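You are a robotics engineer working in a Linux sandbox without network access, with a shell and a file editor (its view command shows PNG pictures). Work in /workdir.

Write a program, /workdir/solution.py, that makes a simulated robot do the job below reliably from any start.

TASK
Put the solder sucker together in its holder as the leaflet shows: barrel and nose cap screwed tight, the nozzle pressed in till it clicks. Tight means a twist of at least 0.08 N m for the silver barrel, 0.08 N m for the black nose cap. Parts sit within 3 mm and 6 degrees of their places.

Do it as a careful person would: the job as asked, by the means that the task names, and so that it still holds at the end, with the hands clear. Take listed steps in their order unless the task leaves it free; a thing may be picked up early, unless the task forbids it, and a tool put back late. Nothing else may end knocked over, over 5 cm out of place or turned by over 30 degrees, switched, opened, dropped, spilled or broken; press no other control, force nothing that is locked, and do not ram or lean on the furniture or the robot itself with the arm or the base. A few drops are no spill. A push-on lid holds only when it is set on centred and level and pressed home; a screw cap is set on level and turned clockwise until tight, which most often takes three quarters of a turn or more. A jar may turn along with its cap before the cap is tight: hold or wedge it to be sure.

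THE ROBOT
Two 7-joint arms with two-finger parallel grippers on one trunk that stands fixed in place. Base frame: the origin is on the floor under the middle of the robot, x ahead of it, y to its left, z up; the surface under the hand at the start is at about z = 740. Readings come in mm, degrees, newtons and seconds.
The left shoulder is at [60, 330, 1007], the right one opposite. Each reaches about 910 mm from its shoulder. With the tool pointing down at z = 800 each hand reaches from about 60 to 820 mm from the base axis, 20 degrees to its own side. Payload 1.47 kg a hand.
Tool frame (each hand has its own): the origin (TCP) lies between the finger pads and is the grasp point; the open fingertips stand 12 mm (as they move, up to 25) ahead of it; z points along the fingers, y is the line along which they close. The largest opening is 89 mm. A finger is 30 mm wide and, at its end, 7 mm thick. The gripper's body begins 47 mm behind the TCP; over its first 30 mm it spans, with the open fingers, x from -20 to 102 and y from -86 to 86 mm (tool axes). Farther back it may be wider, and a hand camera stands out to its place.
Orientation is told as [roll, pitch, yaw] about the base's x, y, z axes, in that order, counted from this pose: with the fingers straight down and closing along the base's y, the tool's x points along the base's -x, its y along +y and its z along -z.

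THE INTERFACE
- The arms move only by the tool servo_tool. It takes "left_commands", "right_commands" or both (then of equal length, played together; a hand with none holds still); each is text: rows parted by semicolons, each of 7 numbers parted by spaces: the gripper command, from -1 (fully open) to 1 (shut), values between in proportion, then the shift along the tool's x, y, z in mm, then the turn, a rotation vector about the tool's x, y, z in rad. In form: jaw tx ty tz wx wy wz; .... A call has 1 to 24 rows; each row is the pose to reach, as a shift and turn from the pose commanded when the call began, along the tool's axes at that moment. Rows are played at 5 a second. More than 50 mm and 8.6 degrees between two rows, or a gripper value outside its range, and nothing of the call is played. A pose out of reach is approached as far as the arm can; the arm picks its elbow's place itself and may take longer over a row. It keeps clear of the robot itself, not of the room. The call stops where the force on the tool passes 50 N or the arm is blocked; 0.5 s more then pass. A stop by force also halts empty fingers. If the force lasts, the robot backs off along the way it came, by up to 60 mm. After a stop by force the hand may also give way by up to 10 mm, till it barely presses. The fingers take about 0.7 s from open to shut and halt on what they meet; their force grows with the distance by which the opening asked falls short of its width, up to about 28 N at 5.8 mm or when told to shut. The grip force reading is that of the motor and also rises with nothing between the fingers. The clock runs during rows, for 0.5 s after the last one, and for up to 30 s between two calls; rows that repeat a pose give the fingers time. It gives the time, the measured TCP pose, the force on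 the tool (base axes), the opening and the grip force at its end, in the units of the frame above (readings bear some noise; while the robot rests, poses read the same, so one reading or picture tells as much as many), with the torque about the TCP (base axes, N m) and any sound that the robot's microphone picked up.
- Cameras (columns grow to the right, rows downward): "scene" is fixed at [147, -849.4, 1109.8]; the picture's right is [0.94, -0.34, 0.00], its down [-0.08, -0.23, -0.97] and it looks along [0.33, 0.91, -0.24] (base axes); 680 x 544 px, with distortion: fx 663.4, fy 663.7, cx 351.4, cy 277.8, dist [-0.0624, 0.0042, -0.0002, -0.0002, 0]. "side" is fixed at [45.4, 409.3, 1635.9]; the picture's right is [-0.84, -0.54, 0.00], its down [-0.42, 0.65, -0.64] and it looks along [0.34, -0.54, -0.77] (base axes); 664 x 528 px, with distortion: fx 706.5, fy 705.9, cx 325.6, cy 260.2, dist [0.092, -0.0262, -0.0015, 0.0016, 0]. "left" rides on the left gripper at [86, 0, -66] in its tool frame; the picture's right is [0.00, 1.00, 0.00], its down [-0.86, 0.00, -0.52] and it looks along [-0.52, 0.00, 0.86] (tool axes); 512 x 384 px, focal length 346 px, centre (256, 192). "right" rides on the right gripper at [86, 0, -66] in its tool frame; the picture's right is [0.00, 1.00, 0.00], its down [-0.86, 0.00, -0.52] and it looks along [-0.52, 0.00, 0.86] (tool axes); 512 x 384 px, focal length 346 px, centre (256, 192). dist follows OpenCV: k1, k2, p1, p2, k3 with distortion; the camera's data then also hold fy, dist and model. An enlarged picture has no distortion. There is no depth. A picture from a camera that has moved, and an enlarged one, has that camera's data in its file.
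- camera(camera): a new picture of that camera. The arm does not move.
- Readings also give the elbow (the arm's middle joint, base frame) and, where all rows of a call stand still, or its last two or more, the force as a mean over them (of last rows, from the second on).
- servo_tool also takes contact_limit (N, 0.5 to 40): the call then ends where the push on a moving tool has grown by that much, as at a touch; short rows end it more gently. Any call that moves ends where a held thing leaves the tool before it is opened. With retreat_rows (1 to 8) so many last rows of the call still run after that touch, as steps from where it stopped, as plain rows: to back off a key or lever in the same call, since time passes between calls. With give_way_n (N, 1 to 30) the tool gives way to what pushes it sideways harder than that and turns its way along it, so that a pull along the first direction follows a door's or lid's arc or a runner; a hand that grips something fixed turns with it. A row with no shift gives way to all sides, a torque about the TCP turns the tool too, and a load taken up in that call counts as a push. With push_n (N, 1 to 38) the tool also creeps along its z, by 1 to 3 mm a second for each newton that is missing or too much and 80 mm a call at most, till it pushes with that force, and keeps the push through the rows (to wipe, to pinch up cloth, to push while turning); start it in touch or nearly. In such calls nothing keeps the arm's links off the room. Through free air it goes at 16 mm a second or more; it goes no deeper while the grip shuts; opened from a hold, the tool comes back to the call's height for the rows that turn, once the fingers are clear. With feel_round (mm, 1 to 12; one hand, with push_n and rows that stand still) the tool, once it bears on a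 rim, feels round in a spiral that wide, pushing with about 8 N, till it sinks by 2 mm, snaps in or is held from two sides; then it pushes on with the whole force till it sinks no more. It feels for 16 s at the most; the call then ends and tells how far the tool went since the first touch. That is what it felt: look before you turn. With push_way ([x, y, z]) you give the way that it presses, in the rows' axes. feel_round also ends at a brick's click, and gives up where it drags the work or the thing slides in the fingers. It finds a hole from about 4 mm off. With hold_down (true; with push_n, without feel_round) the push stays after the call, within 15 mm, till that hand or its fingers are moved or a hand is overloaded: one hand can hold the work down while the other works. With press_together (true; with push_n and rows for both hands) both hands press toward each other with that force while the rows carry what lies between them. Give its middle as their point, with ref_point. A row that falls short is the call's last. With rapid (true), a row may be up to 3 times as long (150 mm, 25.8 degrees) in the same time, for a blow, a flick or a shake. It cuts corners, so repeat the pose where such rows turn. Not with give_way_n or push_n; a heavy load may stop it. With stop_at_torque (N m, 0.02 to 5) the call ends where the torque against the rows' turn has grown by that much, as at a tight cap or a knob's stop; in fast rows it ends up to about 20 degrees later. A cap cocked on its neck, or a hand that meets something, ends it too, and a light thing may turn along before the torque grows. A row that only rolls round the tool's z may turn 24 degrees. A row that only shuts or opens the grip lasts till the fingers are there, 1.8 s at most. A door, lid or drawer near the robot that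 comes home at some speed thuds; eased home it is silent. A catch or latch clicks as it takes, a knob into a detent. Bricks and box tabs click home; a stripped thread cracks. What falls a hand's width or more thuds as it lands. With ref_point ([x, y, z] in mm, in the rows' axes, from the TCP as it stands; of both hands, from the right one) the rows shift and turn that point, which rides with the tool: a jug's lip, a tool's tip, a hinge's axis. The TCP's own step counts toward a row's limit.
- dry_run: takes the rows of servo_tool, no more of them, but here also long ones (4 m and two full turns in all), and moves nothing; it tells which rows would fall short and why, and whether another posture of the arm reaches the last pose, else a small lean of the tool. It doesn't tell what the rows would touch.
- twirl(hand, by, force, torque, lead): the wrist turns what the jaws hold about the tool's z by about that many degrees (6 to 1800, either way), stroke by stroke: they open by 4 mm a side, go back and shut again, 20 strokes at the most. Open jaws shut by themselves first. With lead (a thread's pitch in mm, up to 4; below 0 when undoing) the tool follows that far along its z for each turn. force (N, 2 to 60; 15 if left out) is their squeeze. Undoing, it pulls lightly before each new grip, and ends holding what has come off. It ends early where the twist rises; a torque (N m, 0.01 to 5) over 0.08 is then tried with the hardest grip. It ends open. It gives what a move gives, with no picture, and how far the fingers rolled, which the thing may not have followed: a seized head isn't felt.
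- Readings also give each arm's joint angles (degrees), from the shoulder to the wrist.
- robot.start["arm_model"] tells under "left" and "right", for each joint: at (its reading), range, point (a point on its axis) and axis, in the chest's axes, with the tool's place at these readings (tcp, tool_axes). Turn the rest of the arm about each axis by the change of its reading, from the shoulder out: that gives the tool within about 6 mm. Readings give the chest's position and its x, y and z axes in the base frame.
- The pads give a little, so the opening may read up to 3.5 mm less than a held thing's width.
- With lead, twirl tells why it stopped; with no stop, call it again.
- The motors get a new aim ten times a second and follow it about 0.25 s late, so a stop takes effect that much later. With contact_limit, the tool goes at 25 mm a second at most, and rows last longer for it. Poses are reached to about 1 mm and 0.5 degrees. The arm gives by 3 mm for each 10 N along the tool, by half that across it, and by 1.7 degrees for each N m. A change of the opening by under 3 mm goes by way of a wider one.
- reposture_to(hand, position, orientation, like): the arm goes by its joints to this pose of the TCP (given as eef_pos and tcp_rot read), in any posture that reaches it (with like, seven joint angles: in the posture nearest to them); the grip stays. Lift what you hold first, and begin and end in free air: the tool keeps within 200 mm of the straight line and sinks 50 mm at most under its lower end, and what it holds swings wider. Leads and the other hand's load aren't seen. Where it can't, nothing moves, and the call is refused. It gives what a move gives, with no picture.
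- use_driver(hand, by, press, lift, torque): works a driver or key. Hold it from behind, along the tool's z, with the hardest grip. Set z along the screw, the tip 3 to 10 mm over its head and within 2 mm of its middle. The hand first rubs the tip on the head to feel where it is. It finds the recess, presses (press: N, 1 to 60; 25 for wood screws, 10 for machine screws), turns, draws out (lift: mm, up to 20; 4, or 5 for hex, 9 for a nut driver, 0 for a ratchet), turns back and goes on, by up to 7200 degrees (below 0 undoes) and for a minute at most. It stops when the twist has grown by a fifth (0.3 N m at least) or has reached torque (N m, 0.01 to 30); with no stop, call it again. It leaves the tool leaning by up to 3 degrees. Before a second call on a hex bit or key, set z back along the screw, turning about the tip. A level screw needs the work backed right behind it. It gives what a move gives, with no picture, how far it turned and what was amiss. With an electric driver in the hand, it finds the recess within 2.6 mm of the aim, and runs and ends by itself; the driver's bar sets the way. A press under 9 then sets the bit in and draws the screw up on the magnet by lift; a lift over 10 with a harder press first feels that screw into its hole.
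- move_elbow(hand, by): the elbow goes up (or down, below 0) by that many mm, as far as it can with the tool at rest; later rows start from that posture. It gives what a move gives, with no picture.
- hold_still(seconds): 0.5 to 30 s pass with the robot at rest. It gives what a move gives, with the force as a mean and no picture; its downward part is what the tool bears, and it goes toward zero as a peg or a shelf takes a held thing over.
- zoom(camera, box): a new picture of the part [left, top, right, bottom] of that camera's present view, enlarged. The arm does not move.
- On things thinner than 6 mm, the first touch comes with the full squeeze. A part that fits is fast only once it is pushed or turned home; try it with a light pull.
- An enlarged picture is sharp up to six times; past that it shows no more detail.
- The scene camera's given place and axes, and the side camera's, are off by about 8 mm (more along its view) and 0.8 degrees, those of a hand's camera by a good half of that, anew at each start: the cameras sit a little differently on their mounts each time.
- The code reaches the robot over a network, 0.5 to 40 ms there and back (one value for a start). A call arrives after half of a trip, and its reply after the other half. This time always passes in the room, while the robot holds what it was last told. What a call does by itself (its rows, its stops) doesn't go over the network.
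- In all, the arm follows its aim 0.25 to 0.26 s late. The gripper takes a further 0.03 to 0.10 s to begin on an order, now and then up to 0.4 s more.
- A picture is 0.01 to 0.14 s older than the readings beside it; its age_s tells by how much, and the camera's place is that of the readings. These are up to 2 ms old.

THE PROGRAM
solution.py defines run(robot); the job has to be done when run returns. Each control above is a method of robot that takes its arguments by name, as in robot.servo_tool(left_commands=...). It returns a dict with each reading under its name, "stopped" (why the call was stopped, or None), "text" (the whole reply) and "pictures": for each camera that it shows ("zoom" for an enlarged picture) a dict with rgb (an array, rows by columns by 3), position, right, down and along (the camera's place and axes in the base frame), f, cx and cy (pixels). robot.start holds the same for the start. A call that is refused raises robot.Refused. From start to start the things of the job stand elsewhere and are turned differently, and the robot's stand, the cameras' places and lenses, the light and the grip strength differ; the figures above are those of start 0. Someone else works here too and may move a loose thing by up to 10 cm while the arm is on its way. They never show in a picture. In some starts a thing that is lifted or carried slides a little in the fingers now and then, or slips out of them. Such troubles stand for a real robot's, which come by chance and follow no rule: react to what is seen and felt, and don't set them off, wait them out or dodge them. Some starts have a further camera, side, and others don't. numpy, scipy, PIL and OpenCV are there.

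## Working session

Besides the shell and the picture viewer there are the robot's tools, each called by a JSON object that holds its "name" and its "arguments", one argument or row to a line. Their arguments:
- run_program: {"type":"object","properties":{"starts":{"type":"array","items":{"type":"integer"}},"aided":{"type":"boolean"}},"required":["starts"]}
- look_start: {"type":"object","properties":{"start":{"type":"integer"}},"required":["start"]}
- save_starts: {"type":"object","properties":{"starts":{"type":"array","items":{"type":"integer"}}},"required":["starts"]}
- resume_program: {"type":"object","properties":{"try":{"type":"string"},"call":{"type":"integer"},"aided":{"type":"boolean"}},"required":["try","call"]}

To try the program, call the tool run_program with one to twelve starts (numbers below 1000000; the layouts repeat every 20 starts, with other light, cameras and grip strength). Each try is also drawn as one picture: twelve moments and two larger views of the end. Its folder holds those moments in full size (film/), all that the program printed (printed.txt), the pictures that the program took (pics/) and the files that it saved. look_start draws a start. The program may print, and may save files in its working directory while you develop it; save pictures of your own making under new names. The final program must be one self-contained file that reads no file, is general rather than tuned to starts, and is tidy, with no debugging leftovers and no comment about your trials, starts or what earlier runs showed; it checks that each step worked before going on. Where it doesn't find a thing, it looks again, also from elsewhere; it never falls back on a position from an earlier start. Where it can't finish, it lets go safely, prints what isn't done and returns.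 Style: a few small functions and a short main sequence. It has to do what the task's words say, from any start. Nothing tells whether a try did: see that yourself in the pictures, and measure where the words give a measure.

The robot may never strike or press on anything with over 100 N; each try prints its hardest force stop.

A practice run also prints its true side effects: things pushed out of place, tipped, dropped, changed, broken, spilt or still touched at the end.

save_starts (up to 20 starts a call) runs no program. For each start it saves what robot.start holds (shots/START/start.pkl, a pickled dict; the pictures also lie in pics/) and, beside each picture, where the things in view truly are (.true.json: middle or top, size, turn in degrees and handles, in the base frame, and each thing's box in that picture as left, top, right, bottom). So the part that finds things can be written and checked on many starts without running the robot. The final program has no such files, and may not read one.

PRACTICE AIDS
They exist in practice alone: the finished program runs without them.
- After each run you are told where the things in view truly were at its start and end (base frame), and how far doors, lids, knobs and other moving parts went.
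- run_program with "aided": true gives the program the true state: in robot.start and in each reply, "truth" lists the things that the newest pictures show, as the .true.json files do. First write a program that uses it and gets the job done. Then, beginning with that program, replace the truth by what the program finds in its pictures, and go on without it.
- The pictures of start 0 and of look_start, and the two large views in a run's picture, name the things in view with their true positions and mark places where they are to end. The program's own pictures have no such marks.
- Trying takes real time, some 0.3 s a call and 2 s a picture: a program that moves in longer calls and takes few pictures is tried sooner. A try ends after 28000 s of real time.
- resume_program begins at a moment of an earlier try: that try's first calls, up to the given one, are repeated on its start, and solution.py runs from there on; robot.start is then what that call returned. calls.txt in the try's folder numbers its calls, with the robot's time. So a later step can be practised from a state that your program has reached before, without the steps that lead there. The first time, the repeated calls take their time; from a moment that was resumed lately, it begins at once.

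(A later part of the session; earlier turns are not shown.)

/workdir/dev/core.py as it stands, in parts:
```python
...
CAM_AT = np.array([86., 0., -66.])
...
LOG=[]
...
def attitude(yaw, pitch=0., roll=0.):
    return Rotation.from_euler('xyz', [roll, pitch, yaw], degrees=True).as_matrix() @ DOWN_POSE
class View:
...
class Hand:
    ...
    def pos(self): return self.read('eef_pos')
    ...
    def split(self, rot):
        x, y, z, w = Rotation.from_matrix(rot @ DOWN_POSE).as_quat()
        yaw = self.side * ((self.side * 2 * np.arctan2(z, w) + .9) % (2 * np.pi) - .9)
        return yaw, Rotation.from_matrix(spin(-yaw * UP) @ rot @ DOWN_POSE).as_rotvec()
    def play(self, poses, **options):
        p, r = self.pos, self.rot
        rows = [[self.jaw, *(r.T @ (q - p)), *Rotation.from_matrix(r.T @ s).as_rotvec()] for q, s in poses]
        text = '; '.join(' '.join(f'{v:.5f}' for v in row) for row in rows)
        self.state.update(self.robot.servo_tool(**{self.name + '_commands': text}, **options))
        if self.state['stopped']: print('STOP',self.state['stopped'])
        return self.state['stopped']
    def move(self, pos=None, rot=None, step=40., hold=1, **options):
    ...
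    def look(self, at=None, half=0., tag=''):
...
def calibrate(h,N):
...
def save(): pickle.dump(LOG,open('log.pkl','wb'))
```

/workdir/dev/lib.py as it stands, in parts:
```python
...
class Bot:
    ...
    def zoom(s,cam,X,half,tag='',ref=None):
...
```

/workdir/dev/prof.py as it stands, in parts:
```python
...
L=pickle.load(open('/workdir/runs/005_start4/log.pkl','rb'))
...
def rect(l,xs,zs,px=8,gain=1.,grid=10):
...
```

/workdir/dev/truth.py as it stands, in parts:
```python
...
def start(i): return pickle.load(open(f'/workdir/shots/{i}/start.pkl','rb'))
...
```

View /workdir/dev/v.jpg

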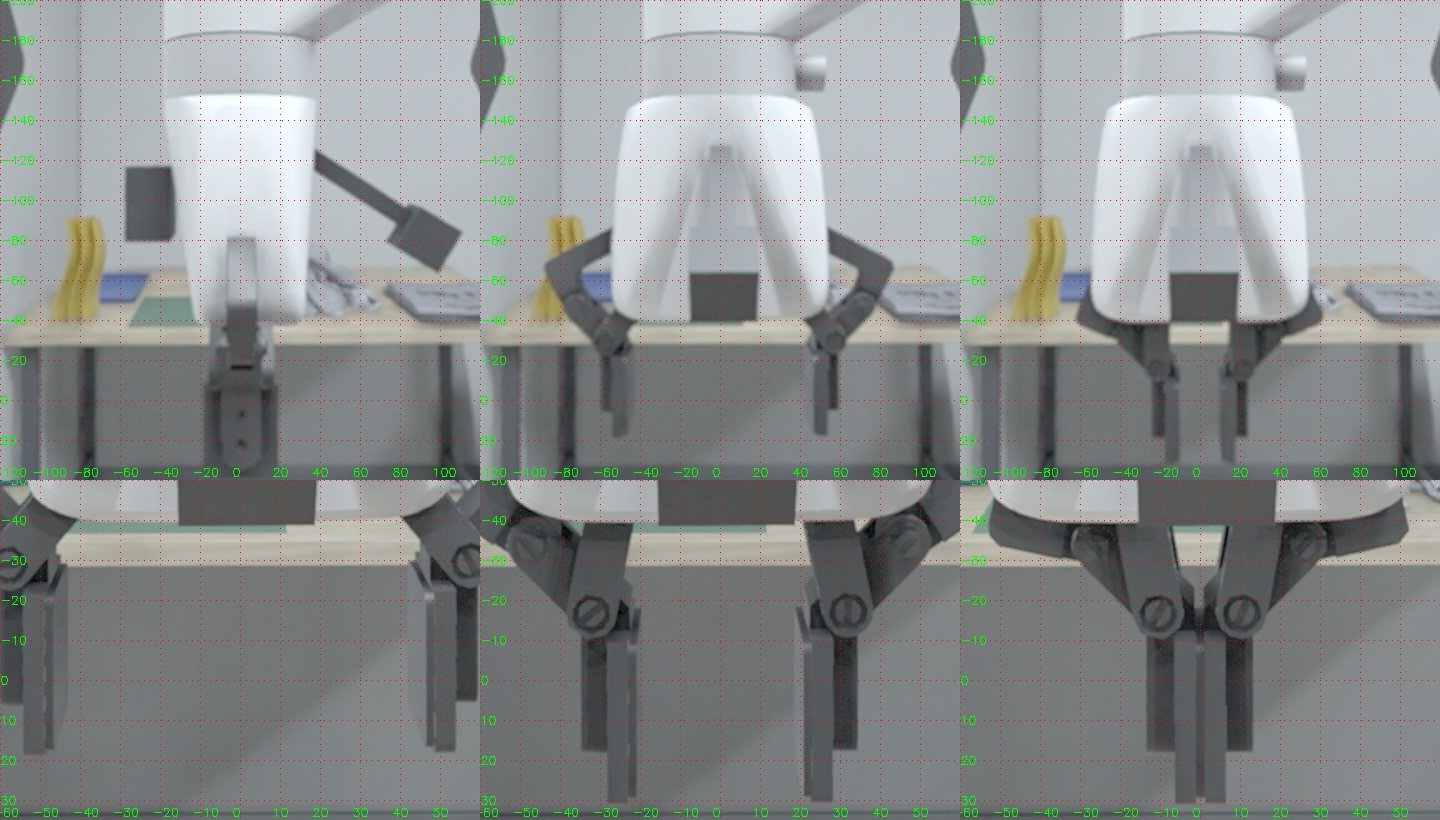

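View /workdir/dev/v2.jpg

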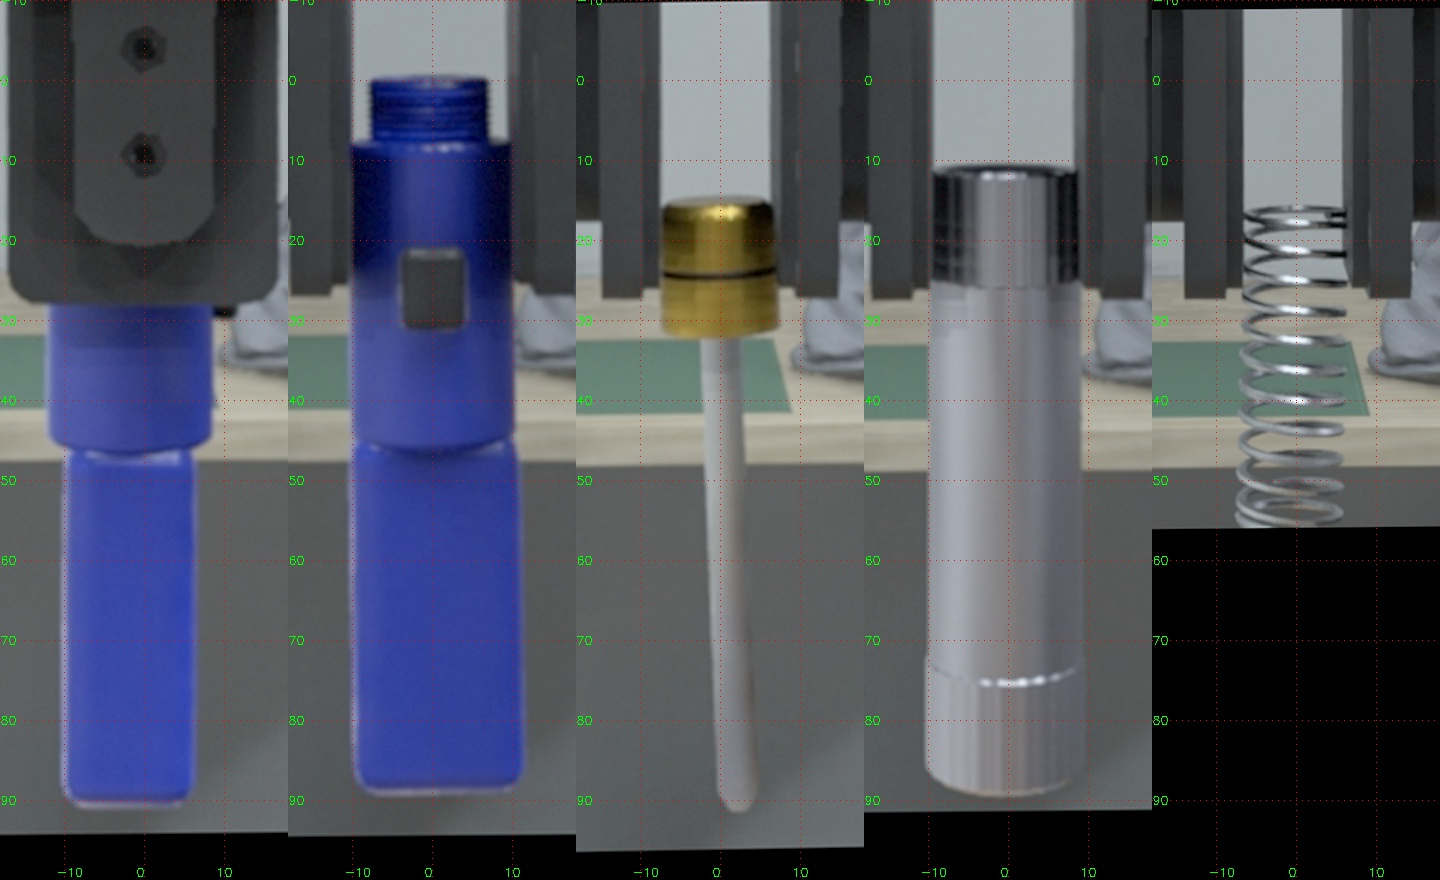

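```bash
cd /workdir/dev; cat > prof2.py <<'E'
from prof import *
a=np.hstack([rect(L[i],(-16,16),(5,45),14,1.6,5) for i in (69,75,81)])
b=np.hstack([cv2.resize((255*(L[i]['rgb']/255.)**(1/1.6)).astype(np.uint8)[::-1,::-1],(336,252),interpolation=cv2.INTER_AREA) for i in (70,76,82,58)])
c=np.hstack([cv2.resize((255*(L[i]['rgb']/255.)**(1/1.6)).astype(np.uint8)[::-1,::-1],(336,252),interpolation=cv2.INTER_AREA) for i in (68,74,80,38)])
d=np.hstack([cv2.resize(L[i]['rgb'],(336,252),interpolation=cv2.INTER_AREA) for i in (31,41,51,61)])
e=np.hstack([cv2.resize(L[i]['rgb'],(336,252),interpolation=cv2.INTER_AREA) for i in (67,73,79,50)])
cv2.imwrite('/workdir/dev/v.jpg',np.vstack([a,b,c,d,e])[...,::-1])
E
python3 prof2.py >/dev/null
```

```text
(no output)
```

View /workdir/dev/v.jpg

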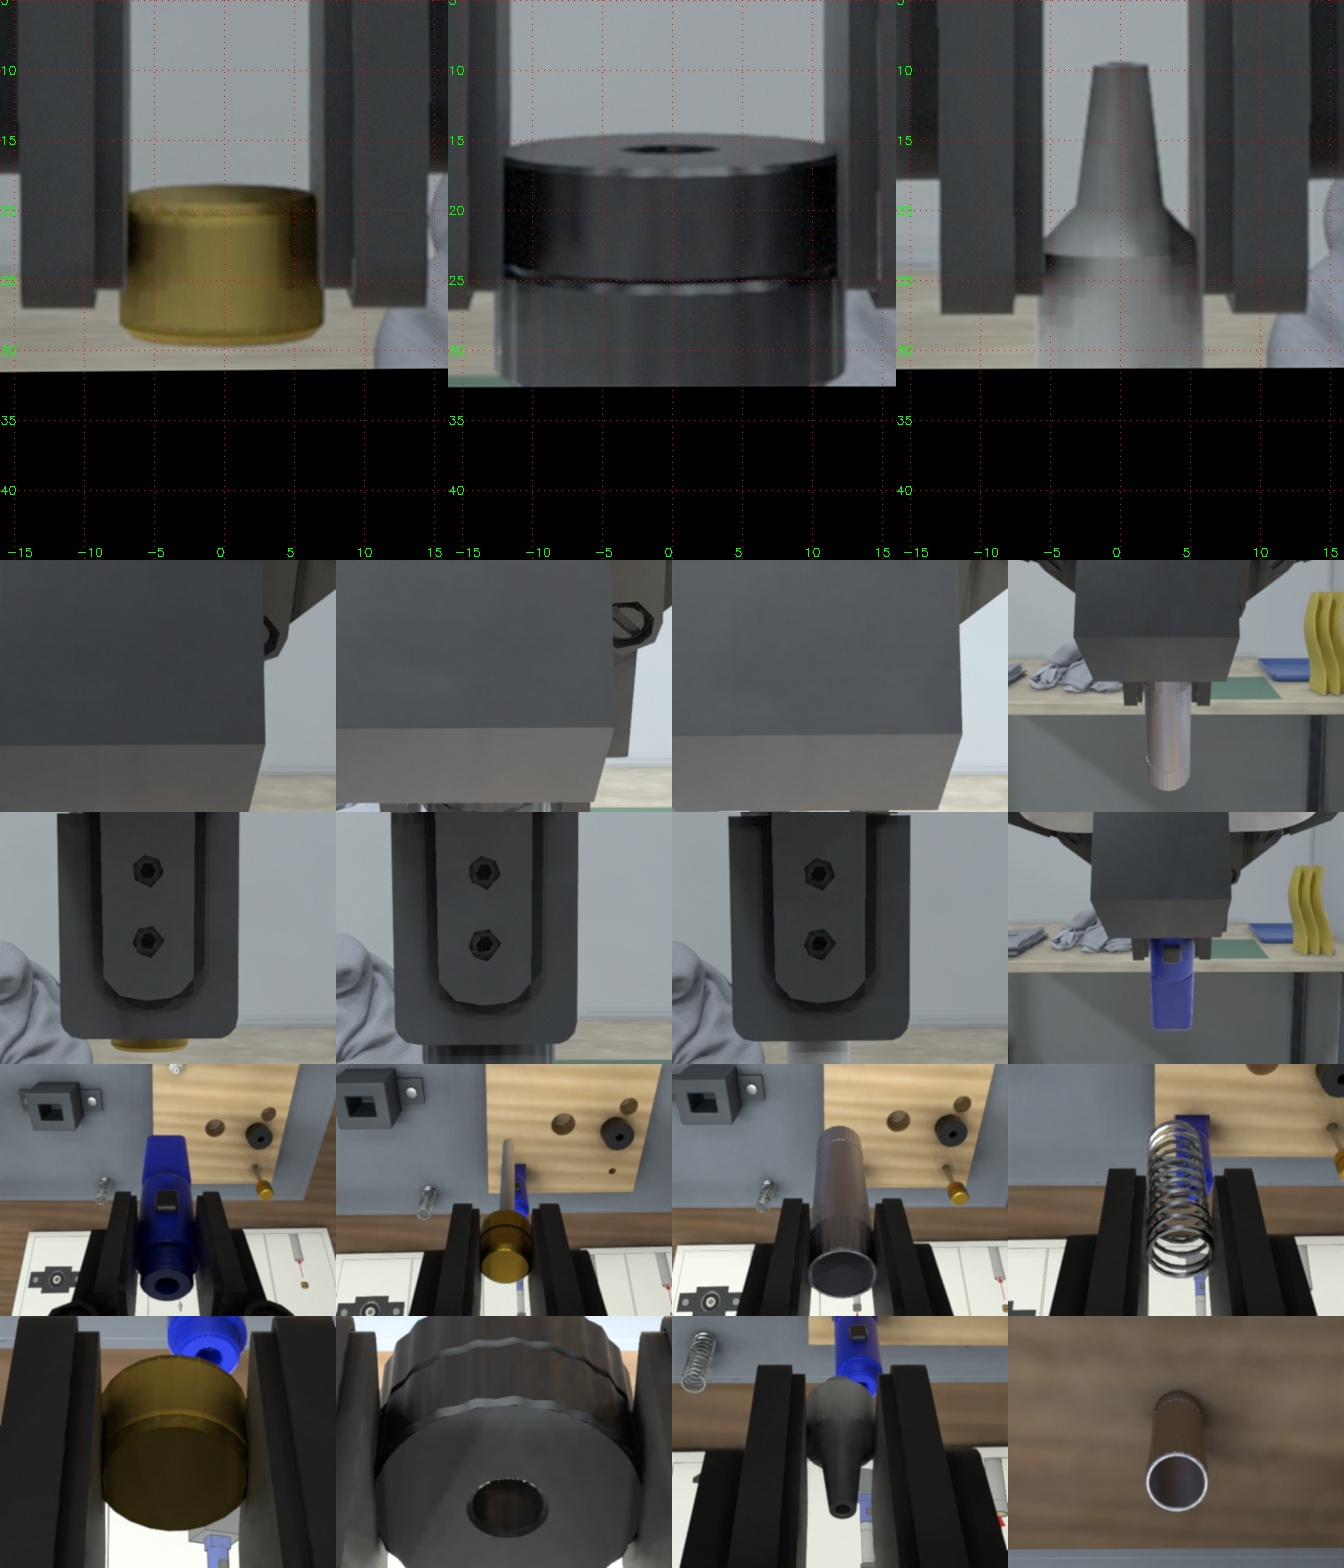

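```bash
cd /workdir
cat >> dev/core.py <<'E'
def panorama(h,tag='pan'):
    """The finger-free part of the view, enlarged three times."""
    canvas = np.zeros((768, 1536, 3), np.uint8)
    for left in (0, 170, 341):
        for top in (0, 128):
            pic = h.robot.zoom(camera=h.name, box=[left, top, left + 171, top + 128])['pictures']['zoom']
            k = 3 * 345.8 / pic['f']
            warp = np.array([[k, 0, 767.5 - k * (pic['cx'] - .5)], [0, k, 575.5 - k * (pic['cy'] - .5)]])
            cv2.warpAffine(pic['rgb'], warp, (1536, 768), canvas, borderMode=cv2.BORDER_TRANSPARENT)
    v=View(dict(pic, rgb=canvas, f=3 * 345.8, cx=768, cy=576), h.pos, h.mount)
    LOG.append(dict(rgb=v.rgb,tag=tag,view=v,hand=h.name))
    return v
E
cat > solution.py <<'E'
import sys; sys.path.insert(0,'/workdir/dev')
from core import *
def run(robot):
    st=dict(robot.start); L,R=Hand(robot,'left',st),Hand(robot,'right',st)
    mid=(L.pos[1]+R.pos[1])/2*.6
    T={t['name'].split()[-1]:np.array(t['centre']) for t in robot.start['truth']}
    N=T['nozzle']+[0,0,14]
    order=sorted((L,R),key=lambda h:-(h.side*(mid+h.side*130-h.pos[1])))
    for dip in (88,62):
        for h in order:
            rot=attitude(0,dip-58.88); h.move(np.array([440,mid+h.side*130,1200])-rot@CAM_AT,rot,hold=2)
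        for h in order: panorama(h)
    L.move([380,330,1100],attitude(0)); calibrate(R,N); R.move([380,-330,1100],attitude(0)); calibrate(L,N)
    for n,top,half in (('handle',833,52),('piston',821,45),('barrel',815,45),('spring',780,30),('filter',776,25),('cap',782,25),('nozzle',788,25)):
        X=T[n].copy(); X[2]=max(top+70,870)
        for dy in (45,-15):
            L.move(X+[0,dy,0],attitude(0),hold=2); L.look(T[n],half,n)
    LOG.append(dict(tag='truth',truth=T,mounts={h.name:h.mount for h in (L,R)}))
    save()
    L.move([450,100,950]); L.move()
    out=[]
    for k in range(24):
        L.play([(L.pos+[.15*(1 if k<12 else -1),0,0],L.rot)]*2); out.append(L.pos-[450,100,950])
    open('stair.txt','w').write(str(np.array(out).T))
E
```

```text
(no output)
```

{"name": "run_program", "arguments": {
  "starts": [20,21,25,29,30,31,32,35,36,37,38,39],
  "aided": true
}}

```text
start 20: the program ran to its end; ended at 101 s after 114 calls; force stops 0; side effects: none; picture: runs/006_start20/film.png
truly, at the start (base frame, mm): blue sucker handle middle [377.0, 0.0, 789.0], turned -115.0 degrees; brass piston middle [416.0, 81.0, 783.0], turned -115.0 degrees; steel spring middle [564.0, 129.0, 760.0], turned -52.0 degrees; yellow filter middle [329.0, 5.0, 771.0], turned 112.0 degrees; silver barrel middle [546.0, 8.0, 777.0], turned -5.0 degrees; black nose cap middle [307.0, 70.0, 774.0], turned -177.0 degrees; white nozzle middle [274.0, 46.0, 774.0], turned -115.0 degrees; silver heat sink middle [445.0, -390.0, 750.0], turned -95.0 degrees; yellow taped transformer middle [325.0, -390.0, 754.0], turned -84.0 degrees; sucker parts block middle [347.0, 65.0, 753.0], turned -115.0 degrees; leaflet middle [759.0, -107.0, 873.0], turned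 -85.0 degrees; brown flat box left back ear middle [493.0, -476.0, 741.0], turned to 0.0 degrees (shut 90.0, open 0.0); brown flat box left side middle [401.0, -476.0, 741.0], turned to 0.0 degrees (shut 90.0, open 0.0); brown flat box left lid wing middle [583.0, -486.0, 741.0], turned to 0.0 degrees (shut 90.0, open 0.0); brown flat box left front ear middle [307.0, -476.0, 741.0], turned to -0.0 degrees (shut 90.0, open 0.0); brown flat box back wall middle [493.0, -590.0, 741.0], turned to -0.0 degrees (shut 90.0, open 0.0)
truly, at the end (base frame, mm): blue sucker handle middle [377.0, 0.0, 789.0], turned -115.0 degrees; brass piston middle [416.0, 81.0, 783.0], turned -115.0 degrees; steel spring middle [564.0, 129.0, 760.0], turned -52.0 degrees; yellow filter middle [329.0, 5.0, 771.0], turned 112.0 degrees; silver barrel middle [546.0, 8.0, 777.0], turned -5.0 degrees; black nose cap middle [307.0, 70.0, 774.0], turned -177.0 degrees; white nozzle middle [274.0, 46.0, 774.0], turned -115.0 degrees; sucker parts block middle [347.0, 65.0, 753.0], turned -115.0 degrees; yellow taped transformer middle [325.0, -390.0, 754.0], turned -84.0 degrees; silver heat sink middle [445.0, -390.0, 750.0], turned -95.0 degrees; leaflet middle [759.0, -107.0, 873.0], turned -85.0 degrees; brown flat box left side middle [401.0, -476.0, 741.0], turned to 0.0 degrees (shut 90.0, open 0.0); brown flat box left front ear middle [307.0, -476.0, 741.0], turned to -0.0 degrees (shut 90.0, open 0.0); brown flat box left back ear middle [493.0, -476.0, 741.0], turned to 0.0 degrees (shut 90.0, open 0.0); brown flat box left lid wing middle [583.0, -486.0, 741.0], turned to 0.0 degrees (shut 90.0, open 0.0); brown flat box middle [402.0, -590.0, 741.0], turned -90.0 degrees
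truly, parts that move: brown flat box left back ear turns from 90 (shut) to 0 (open) degrees: 0 at the start, 0 to 0 on the way, 0 at the end; brown flat box left side turns from 90 (shut) to 0 (open) degrees: 0 at the start, 0 to 0 on the way, 0 at the end; brown flat box left lid wing turns from 90 (shut) to 0 (open) degrees: 0 at the start, 0 to 0 on the way, 0 at the end; brown flat box left front ear turns from 90 (shut) to 0 (open) degrees: -0 at the start, -0 to -0 on the way, -0 at the end; brown flat box back wall turns from 90 (shut) to 0 (open) degrees: -0 at the start, -0 to -0 on the way, -0 at the end; brown flat box front wall turns from 90 (shut) to 0 (open) degrees: -0 at the start, -0 to -0 on the way, -0 at the end
right [274.13  45.65 788.62  -1.54  -1.4   -1.53] [-0.42 -0.79  0.2 ] res [ 0.03 -0.   -0.02 -0.03 -0.02 -0.    0.01 -0.01  0.07  0.01 -0.    0.02 -0.06  0.01]
left [274.13  45.65 787.95  10.74   1.5   -4.39] [-0.04 -0.35 -0.37] res [ 0.11 -0.1  -0.01 -0.   -0.04  0.03 -0.    0.08 -0.   -0.05 -0.11 -0.1   0.06  0.16]

start 21: the program ran to its end; ended at 101 s after 114 calls; force stops 0; side effects: none; picture: runs/006_start21/film.png
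truly, at the start (base frame, mm): blue sucker handle middle [485.0, 59.0, 789.0], turned -99.0 degrees; brass piston middle [500.0, 148.0, 783.0], turned -99.0 degrees; steel spring middle [362.0, -85.0, 760.0], turned 89.0 degrees; yellow filter middle [388.0, 169.0, 771.0], turned -99.0 degrees; silver barrel middle [552.0, 148.0, 777.0], turned -176.0 degrees; black nose cap middle [381.0, 122.0, 774.0], turned -99.0 degrees; white nozzle middle [373.0, 74.0, 774.0], turned -99.0 degrees; silver heat sink middle [445.0, -340.0, 750.0], turned -95.0 degrees; sucker parts block middle [438.0, 113.0, 753.0], turned -99.0 degrees; yellow taped transformer middle [325.0, -340.0, 754.0], turned -84.0 degrees; leaflet middle [706.0, -19.0, 873.0], turned -99.0 degrees; brown flat box left side middle [401.0, -426.0, 741.0], turned to 0.0 degrees (shut 90.0, open 0.0); brown flat box left back ear middle [493.0, -426.0, 741.0], turned to 0.0 degrees (shut 90.0, open 0.0); brown flat box left front ear middle [307.0, -426.0, 741.0], turned to -0.0 degrees (shut 90.0, open 0.0); brown flat box left lid wing middle [583.0, -436.0, 741.0], turned to 0.0 degrees (shut 90.0, open 0.0)
truly, at the end (base frame, mm): blue sucker handle middle [485.0, 59.0, 789.0], turned -99.0 degrees; brass piston middle [500.0, 148.0, 783.0], turned -99.0 degrees; steel spring middle [362.0, -85.0, 760.0], turned 89.0 degrees; yellow filter middle [388.0, 169.0, 771.0], turned -99.0 degrees; silver barrel middle [552.0, 148.0, 777.0], turned -176.0 degrees; black nose cap middle [381.0, 122.0, 774.0], turned -99.0 degrees; white nozzle middle [373.0, 74.0, 774.0], turned -99.0 degrees; sucker parts block middle [438.0, 113.0, 753.0], turned -99.0 degrees; leaflet middle [706.0, -19.0, 873.0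], turned -99.0 degrees; yellow taped transformer middle [325.0, -340.0, 754.0], turned -84.0 degrees; silver heat sink middle [445.0, -340.0, 750.0], turned -95.0 degrees; brown flat box left side middle [401.0, -426.0, 741.0], turned to 0.0 degrees (shut 90.0, open 0.0); brown flat box left front ear middle [307.0, -426.0, 741.0], turned to -0.0 degrees (shut 90.0, open 0.0); brown flat box left back ear middle [493.0, -426.0, 741.0], turned to 0.0 degrees (shut 90.0, open 0.0); brown flat box middle [402.0, -540.0, 741.0], turned -90.0 degrees; brown flat box front wall middle [310.0, -540.0, 741.0], turned to -0.0 degrees (shut 90.0, open 0.0)
truly, parts that move: brown flat box left side turns from 90 (shut) to 0 (open) degrees: 0 at the start, 0 to 0 on the way, 0 at the end; brown flat box left back ear turns from 90 (shut) to 0 (open) degrees: 0 at the start, 0 to 0 on the way, 0 at the end; brown flat box left front ear turns from 90 (shut) to 0 (open) degrees: -0 at the start, -0 to -0 on the way, -0 at the end; brown flat box left lid wing turns from 90 (shut) to 0 (open) degrees: 0 at the start, 0 to 0 on the way, 0 at the end; brown flat box front wall turns from 90 (shut) to 0 (open) degrees: -0 at the start, -0 to -0 on the way, -0 at the end
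right [373.39  74.24 788.07  -0.73   0.42  -2.9 ] [-0.31 -0.01  0.12] res [-0.1  -0.03  0.04  0.02  0.02  0.04  0.05  0.02 -0.03 -0.02 -0.08 -0.04  0.09  0.02]
left [373.38  74.31 788.1   -0.43  -2.87  -1.85] [-0.21 -0.26  0.27] res [ 0.07 -0.01 -0.01 -0.03 -0.02 -0.   -0.    0.02 -0.1  -0.02 -0.01 -0.04  0.06  0.1 ]

start 25: the program ran to its end; ended at 99 s after 114 calls; force stops 0; side effects: none; picture: runs/006_start25/film.png
truly, at the start (base frame, mm): blue sucker handle middle [513.0, 30.0, 789.0], turned -106.0 degrees; brass piston middle [539.0, 116.0, 783.0], turned -106.0 degrees; steel spring middle [561.0, -64.0, 760.0], turned -165.0 degrees; yellow filter middle [422.0, 163.0, 771.0], turned 164.0 degrees; silver barrel middle [680.0, 63.0, 777.0], turned -53.0 degrees; black nose cap middle [538.0, 70.0, 774.0], turned -18.0 degrees; white nozzle middle [404.0, 59.0, 774.0], turned -106.0 degrees; sucker parts block middle [473.0, 89.0, 753.0], turned -106.0 degrees; yellow taped transformer middle [425.0, -390.0, 754.0], turned -84.0 degrees
truly, at the end (base frame, mm): blue sucker handle middle [513.0, 30.0, 789.0], turned -106.0 degrees; brass piston middle [539.0, 116.0, 783.0], turned -106.0 degrees; steel spring middle [561.0, -64.0, 760.0], turned -165.0 degrees; yellow filter middle [422.0, 163.0, 771.0], turned 164.0 degrees; silver barrel middle [680.0, 63.0, 777.0], turned -53.0 degrees; black nose cap middle [538.0, 70.0, 774.0], turned -18.0 degrees; white nozzle middle [404.0, 59.0, 774.0], turned -106.0 degrees; sucker parts block middle [473.0, 89.0, 753.0], turned -106.0 degrees; yellow taped transformer middle [425.0, -390.0, 754.0], turned -84.0 degrees; brown flat box left front ear middle [407.0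, -476.0, 741.0], turned to -0.0 degrees (shut 90.0, open 0.0); silver heat sink middle [545.0, -390.0, 750.0], turned -95.0 degrees; brown flat box left side middle [501.0, -476.0, 741.0], turned to 0.0 degrees (shut 90.0, open 0.0); brown flat box left back ear middle [593.0, -476.0, 741.0], turned to 0.0 degrees (shut 90.0, open 0.0); brown flat box wall top middle [384.0, -590.0, 741.0], turned to -0.0 degrees (shut 90.0, open 0.0); brown flat box inner wall middle [358.0, -590.0, 741.0], turned to 0.0 degrees (shut 90.0, open 0.0); brown flat box front wall middle [410.0, -590.0, 741.0], turned to -0.0 degrees (shut 90.0, open 0.0)
truly, parts that move: brown flat box left side turns from 90 (shut) to 0 (open) degrees: 0 at the start, 0 to 0 on the way, 0 at the end; brown flat box left back ear turns from 90 (shut) to 0 (open) degrees: 0 at the start, 0 to 0 on the way, 0 at the end; brown flat box left lid wing turns from 90 (shut) to 0 (open) degrees: 0 at the start, 0 to 0 on the way, 0 at the end; brown flat box left front ear turns from 90 (shut) to 0 (open) degrees: -0 at the start, -0 to -0 on the way, -0 at the end; brown flat box wall top turns from 90 (shut) to 0 (open) degrees: -0 at the start, -0 to -0 on the way, -0 at the end; brown flat box inner wall turns from 90 (shut) to 0 (open) degrees: 0 at the start, 0 to 0 on the way, 0 at the end; brown flat box front wall turns from 90 (shut) to 0 (open) degrees: -0 at the start, -0 to -0 on the way, -0 at the end
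right [404.07  59.01 788.24   1.51   1.99  -4.7 ] [-0.11 -0.01  0.19] res [-0.34 -0.05  0.09  0.01  0.08  0.05  0.09  0.01  0.03  0.02 -0.28  0.02  0.07 -0.06]
left [404.08  59.12 788.08  -2.51   0.49   7.8 ] [0.24 0.07 0.31] res [ 0.05  0.1   0.01 -0.06 -0.02 -0.01 -0.   -0.03  0.07 -0.02 -0.11 -0.02 -0.    0.05]

start 29: the program ran to its end; ended at 99 s after 114 calls; force stops 0; side effects: none; picture: runs/006_start29/film.png
truly, at the start (base frame, mm): blue sucker handle middle [418.0, 108.0, 789.0], turned -97.0 degrees; brass piston middle [429.0, 198.0, 783.0], turned -97.0 degrees; steel spring middle [496.0, -53.0, 760.0], turned -1.0 degrees; yellow filter middle [371.0, 191.0, 771.0], turned 166.0 degrees; silver barrel middle [501.0, 145.0, 777.0], turned 6.0 degrees; black nose cap middle [348.0, 123.0, 774.0], turned 110.0 degrees; white nozzle middle [306.0, 119.0, 774.0], turned -97.0 degrees; sucker parts block middle [369.0, 160.0, 753.0], turned -97.0 degrees; yellow taped transformer middle [325.0, -290.0, 754.0], turned -84.0 degrees; silver heat sink middle [445.0, -290.0, 750.0], turned -95.0 degrees; leaflet middle [709.0, 45.0, 873.0], turned -89.0 degrees; brown flat box left side middle [401.0, -376.0, 741.0], turned to 0.0 degrees (shut 90.0, open 0.0)
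truly, at the end (base frame, mm): blue sucker handle middle [418.0, 108.0, 789.0], turned -97.0 degrees; brass piston middle [429.0, 198.0, 783.0], turned -97.0 degrees; steel spring middle [496.0, -53.0, 760.0], turned -1.0 degrees; yellow filter middle [371.0, 191.0, 771.0], turned 166.0 degrees; silver barrel middle [501.0, 145.0, 777.0], turned 6.0 degrees; black nose cap middle [348.0, 123.0, 774.0], turned 110.0 degrees; white nozzle middle [306.0, 119.0, 774.0], turned -97.0 degrees; sucker parts block middle [369.0, 160.0, 753.0], turned -97.0 degrees; leaflet middle [709.0, 45.0, 873.0], turned -89.0 degrees; yellow taped transformer middle [325.0, -290.0, 754.0], turned -84.0 degrees; silver heat sink middle [445.0, -290.0, 750.0], turned -95.0 degrees; brown flat box left side middle [401.0, -376.0, 741.0], turned to 0.0 degrees (shut 90.0, open 0.0); brown flat box left front ear middle [307.0, -376.0, 741.0], turned to -0.0 degrees (shut 90.0, open 0.0); brown flat box left back ear middle [492.0, -376.0, 741.0], turned to 0.0 degrees (shut 90.0, open 0.0); brown flat box middle [401.0, -490.0, 741.0], turned -90.0 degrees; brown flat box front wall middle [310.0, -490.0, 741.0], turned to -0.0 degrees (shut 90.0, open 0.0)
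truly, parts that move: brown flat box left side turns from 90 (shut) to 0 (open) degrees: 0 at the start, 0 to 0 on the way, 0 at the end; brown flat box left front ear turns from 90 (shut) to 0 (open) degrees: -0 at the start, -0 to -0 on the way, -0 at the end; brown flat box left back ear turns from 90 (shut) to 0 (open) degrees: 0 at the start, 0 to 0 on the way, 0 at the end; brown flat box front wall turns from 90 (shut) to 0 (open) degrees: -0 at the start, -0 to -0 on the way, -0 at the end; brown flat box wall top turns from 90 (shut) to 0 (open) degrees: -0 at the start, -0 to -0 on the way, -0 at the end; brown flat box left lid wing turns from 90 (shut) to 0 (open) degrees: 0 at the start, 0 to 0 on the way, 0 at the end
right [305.83 119.07 788.77   2.86   0.11  -4.39] [-0.24 -0.34  0.11] res [ 0.03  0.07 -0.04 -0.04 -0.02 -0.07 -0.02 -0.05  0.04  0.02  0.15  0.03 -0.13  0.04]
left [305.8  119.11 787.96  -3.5    0.12   7.71] [-0.03 -0.24  0.03] res [-0.01  0.01  0.01 -0.04  0.01 -0.01  0.04 -0.01 -0.09  0.01 -0.06  0.02  0.11  0.03]

start 30: the program ran to its end; ended at 99 s after 114 calls; force stops 0; side effects: none; picture: runs/006_start30/film.png
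truly, at the start (base frame, mm): blue sucker handle middle [512.0, 18.0, 789.0], turned -108.0 degrees; brass piston middle [541.0, 103.0, 783.0], turned -108.0 degrees; steel spring middle [346.0, 87.0, 760.0], turned 62.0 degrees; yellow filter middle [458.0, 83.0, 771.0], turned 141.0 degrees; silver barrel middle [268.0, 64.0, 777.0], turned -149.0 degrees; black nose cap middle [419.0, 96.0, 774.0], turned -108.0 degrees; white nozzle middle [405.0, 50.0, 774.0], turned -108.0 degrees; sucker parts block middle [475.0, 78.0, 753.0], turned -108.0 degrees; leaflet middle [710.0, -149.0, 873.0], turned -89.0 degrees; silver heat sink middle [445.0, -390.0, 750.0], turned -95.0 degrees; yellow taped transformer middle [325.0, -390.0, 754.0], turned -84.0 degrees; brown flat box left side middle [401.0, -476.0, 741.0], turned to 0.0 degrees (shut 90.0, open 0.0); brown flat box left back ear middle [493.0, -476.0, 741.0], turned to 0.0 degrees (shut 90.0, open 0.0); brown flat box left front ear middle [307.0, -476.0, 741.0], turned to -0.0 degrees (shut 90.0, open 0.0)
truly, at the end (base frame, mm): blue sucker handle middle [512.0, 18.0, 789.0], turned -108.0 degrees; brass piston middle [541.0, 103.0, 783.0], turned -108.0 degrees; steel spring middle [346.0, 87.0, 760.0], turned 62.0 degrees; yellow filter middle [458.0, 83.0, 771.0], turned 141.0 degrees; silver barrel middle [268.0, 64.0, 777.0], turned -149.0 degrees; black nose cap middle [419.0, 96.0, 774.0], turned -108.0 degrees; white nozzle middle [405.0, 50.0, 774.0], turned -108.0 degrees; sucker parts block middle [475.0, 78.0, 753.0], turned -108.0 degrees; yellow taped transformer middle [325.0, -390.0, 754.0], turned -84.0 degrees; silver heat sink middle [445.0, -390.0, 750.0], turned -95.0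 degrees; leaflet middle [710.0, -149.0, 873.0], turned -89.0 degrees; brown flat box left side middle [401.0, -476.0, 741.0], turned to 0.0 degrees (shut 90.0, open 0.0); brown flat box left front ear middle [307.0, -476.0, 741.0], turned to -0.0 degrees (shut 90.0, open 0.0); brown flat box left back ear middle [493.0, -476.0, 741.0], turned to 0.0 degrees (shut 90.0, open 0.0); brown flat box left lid wing middle [583.0, -486.0, 741.0], turned to 0.0 degrees (shut 90.0, open 0.0); brown flat box middle [402.0, -590.0, 741.0], turned -90.0 degrees
truly, parts that move: brown flat box left side turns from 90 (shut) to 0 (open) degrees: 0 at the start, 0 to 0 on the way, 0 at the end; brown flat box left back ear turns from 90 (shut) to 0 (open) degrees: 0 at the start, 0 to 0 on the way, 0 at the end; brown flat box left front ear turns from 90 (shut) to 0 (open) degrees: -0 at the start, -0 to -0 on the way, -0 at the end; brown flat box left lid wing turns from 90 (shut) to 0 (open) degrees: 0 at the start, 0 to 0 on the way, 0 at the end
right [404.5   49.95 787.93   9.83  -5.26  -1.7 ] [ 0.36 -0.2   0.63] res [-0.15 -0.03  0.05  0.01  0.04 -0.03  0.02  0.03 -0.04 -0.02  0.12 -0.03 -0.05  0.07]
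left [404.49  50.03 788.31   6.36   0.8   -7.36] [0.3  0.03 0.23] res [ 0.05 -0.2  -0.07  0.03 -0.05  0.04 -0.01  0.05  0.    0.05  0.02  0.09  0.06 -0.15]

start 31: the program ran to its end; ended at 89 s after 113 calls; force stops 0; side effects: none; picture: runs/006_start31/film.png
truly, at the start (base frame, mm): blue sucker handle middle [402.0, -84.0, 789.0], turned -59.0 degrees; brass piston middle [356.0, -6.0, 783.0], turned -59.0 degrees; steel spring middle [489.0, 20.0, 760.0], turned 136.0 degrees; yellow filter middle [268.0, -46.0, 771.0], turned 131.0 degrees; silver barrel middle [546.0, -230.0, 777.0], turned 93.0 degrees; black nose cap middle [289.0, -86.0, 774.0], turned -123.0 degrees; white nozzle middle [307.0, -144.0, 774.0], turned -59.0 degrees; silver heat sink middle [445.0, -490.0, 750.0], turned -95.0 degrees; yellow taped transformer middle [325.0, -490.0, 754.0], turned -84.0 degrees; brown flat box left back ear middle [492.0, -576.0, 741.0], turned to 0.0 degrees (shut 90.0, open 0.0); brown flat box left side middle [401.0, -576.0, 741.0], turned to 0.0 degrees (shut 90.0, open 0.0); brown flat box left lid wing middle [582.0, -586.0, 741.0], turned to 0.0 degrees (shut 90.0, open 0.0); brown flat box left front ear middle [307.0, -576.0, 741.0], turned to -0.0 degrees (shut 90.0, open 0.0); leaflet middle [712.0, -239.0, 873.0], turned -90.0 degrees; sucker parts block middle [331.0, -73.0, 753.0], turned -59.0 degrees; brown flat box back wall middle [493.0, -690.0, 741.0], turned to -0.0 degrees (shut 90.0, open 0.0)
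truly, at the end (base frame, mm): blue sucker handle middle [402.0, -84.0, 789.0], turned -59.0 degrees; brass piston middle [356.0, -6.0, 783.0], turned -59.0 degrees; steel spring middle [489.0, 20.0, 760.0], turned 136.0 degrees; yellow filter middle [268.0, -46.0, 771.0], turned 131.0 degrees; silver barrel middle [546.0, -230.0, 777.0], turned 93.0 degrees; black nose cap middle [289.0, -86.0, 774.0], turned -123.0 degrees; white nozzle middle [307.0, -144.0, 774.0], turned -59.0 degrees; sucker parts block middle [331.0, -73.0, 753.0], turned -59.0 degrees; yellow taped transformer middle [325.0, -490.0, 754.0], turned -84.0 degrees; silver heat sink middle [445.0, -490.0, 750.0], turned -95.0 degrees; brown flat box left side middle [401.0, -576.0, 741.0], turned to 0.0 degrees (shut 90.0, open 0.0); leaflet middle [712.0, -239.0, 873.0], turned -90.0 degrees; brown flat box left front ear middle [307.0, -576.0, 741.0], turned to -0.0 degrees (shut 90.0, open 0.0); brown flat box left back ear middle [492.0, -576.0, 741.0], turned to 0.0 degrees (shut 90.0, open 0.0)
truly, parts that move: brown flat box left back ear turns from 90 (shut) to 0 (open) degrees: 0 at the start, 0 to 0 on the way, 0 at the end; brown flat box left side turns from 90 (shut) to 0 (open) degrees: 0 at the start, 0 to 0 on the way, 0 at the end; brown flat box left lid wing turns from 90 (shut) to 0 (open) degrees: 0 at the start, 0 to 0 on the way, 0 at the end; brown flat box left front ear turns from 90 (shut) to 0 (open) degrees: -0 at the start, -0 to -0 on the way, -0 at the end; brown flat box back wall turns from 90 (shut) to 0 (open) degrees: -0 at the start, -0 to -0 on the way, -0 at the end
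right [ 306.18 -143.34  787.4     3.26    0.23   -2.18] [-0.05  0.43 -0.15] res [-0.05 -0.01  0.02  0.01  0.02 -0.01  0.02  0.02  0.01 -0.02 -0.01 -0.01 -0.02  0.01]
left [ 306.77 -144.31  787.93    2.33   -1.96    3.01] [ 0.57 -0.09 -0.11] res [ 0.06  0.01  0.01 -0.04 -0.03  0.01 -0.01  0.03  0.15 -0.03 -0.29 -0.06  0.02  0.09]

start 32: the program ran to its end; ended at 100 s after 114 calls; force stops 0; side effects: none; picture: runs/006_start32/film.png
truly, at the start (base frame, mm): blue sucker handle middle [603.0, -14.0, 789.0], turned -115.0 degrees; brass piston middle [643.0, 67.0, 783.0], turned -115.0 degrees; steel spring middle [673.0, 56.0, 760.0], turned -43.0 degrees; yellow filter middle [541.0, 119.0, 771.0], turned -115.0 degrees; silver barrel middle [430.0, -36.0, 777.0], turned 35.0 degrees; black nose cap middle [586.0, 78.0, 774.0], turned 3.0 degrees; white nozzle middle [500.0, 32.0, 774.0], turned -115.0 degrees; sucker parts block middle [573.0, 51.0, 753.0], turned -115.0 degrees; yellow taped transformer middle [425.0, -440.0, 754.0], turned -84.0 degrees; silver heat sink middle [545.0, -440.0, 750.0], turned -95.0 degrees
truly, at the end (base frame, mm): blue sucker handle middle [603.0, -14.0, 789.0], turned -115.0 degrees; brass piston middle [643.0, 67.0, 783.0], turned -115.0 degrees; steel spring middle [673.0, 56.0, 760.0], turned -43.0 degrees; yellow filter middle [541.0, 119.0, 771.0], turned -115.0 degrees; silver barrel middle [430.0, -36.0, 777.0], turned 35.0 degrees; black nose cap middle [586.0, 78.0, 774.0], turned 3.0 degrees; white nozzle middle [500.0, 32.0, 774.0], turned -115.0 degrees; sucker parts block middle [573.0, 51.0, 753.0], turned -115.0 degrees; yellow taped transformer middle [425.0, -440.0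, 754.0], turned -84.0 degrees; silver heat sink middle [545.0, -440.0, 750.0], turned -95.0 degrees; brown flat box left front ear middle [407.0, -526.0, 741.0], turned to -0.0 degrees (shut 90.0, open 0.0); brown flat box left side middle [502.0, -526.0, 741.0], turned to 0.0 degrees (shut 90.0, open 0.0)
truly, parts that move: brown flat box left front ear turns from 90 (shut) to 0 (open) degrees: -0 at the start, -0 to -0 on the way, -0 at the end; brown flat box left side turns from 90 (shut) to 0 (open) degrees: 0 at the start, 0 to 0 on the way, 0 at the end
right [500.39  31.69 787.96   3.57  -3.61  -3.63] [-0.18 -0.21 -0.04] res [-0.2  -0.11  0.05 -0.    0.04  0.02  0.07  0.05  0.24 -0.01 -0.13 -0.02 -0.06  0.06]
left [500.39  31.71 787.96   7.16  -1.57  -8.86] [ 0.02 -0.13 -0.28] res [-0.14  0.05  0.07  0.02  0.04  0.    0.03 -0.01  0.08 -0.03 -0.04 -0.06 -0.07  0.03]

start 35: the program ran to its end; ended at 98 s after 114 calls; force stops 0; side effects: none; picture: runs/006_start35/film.png
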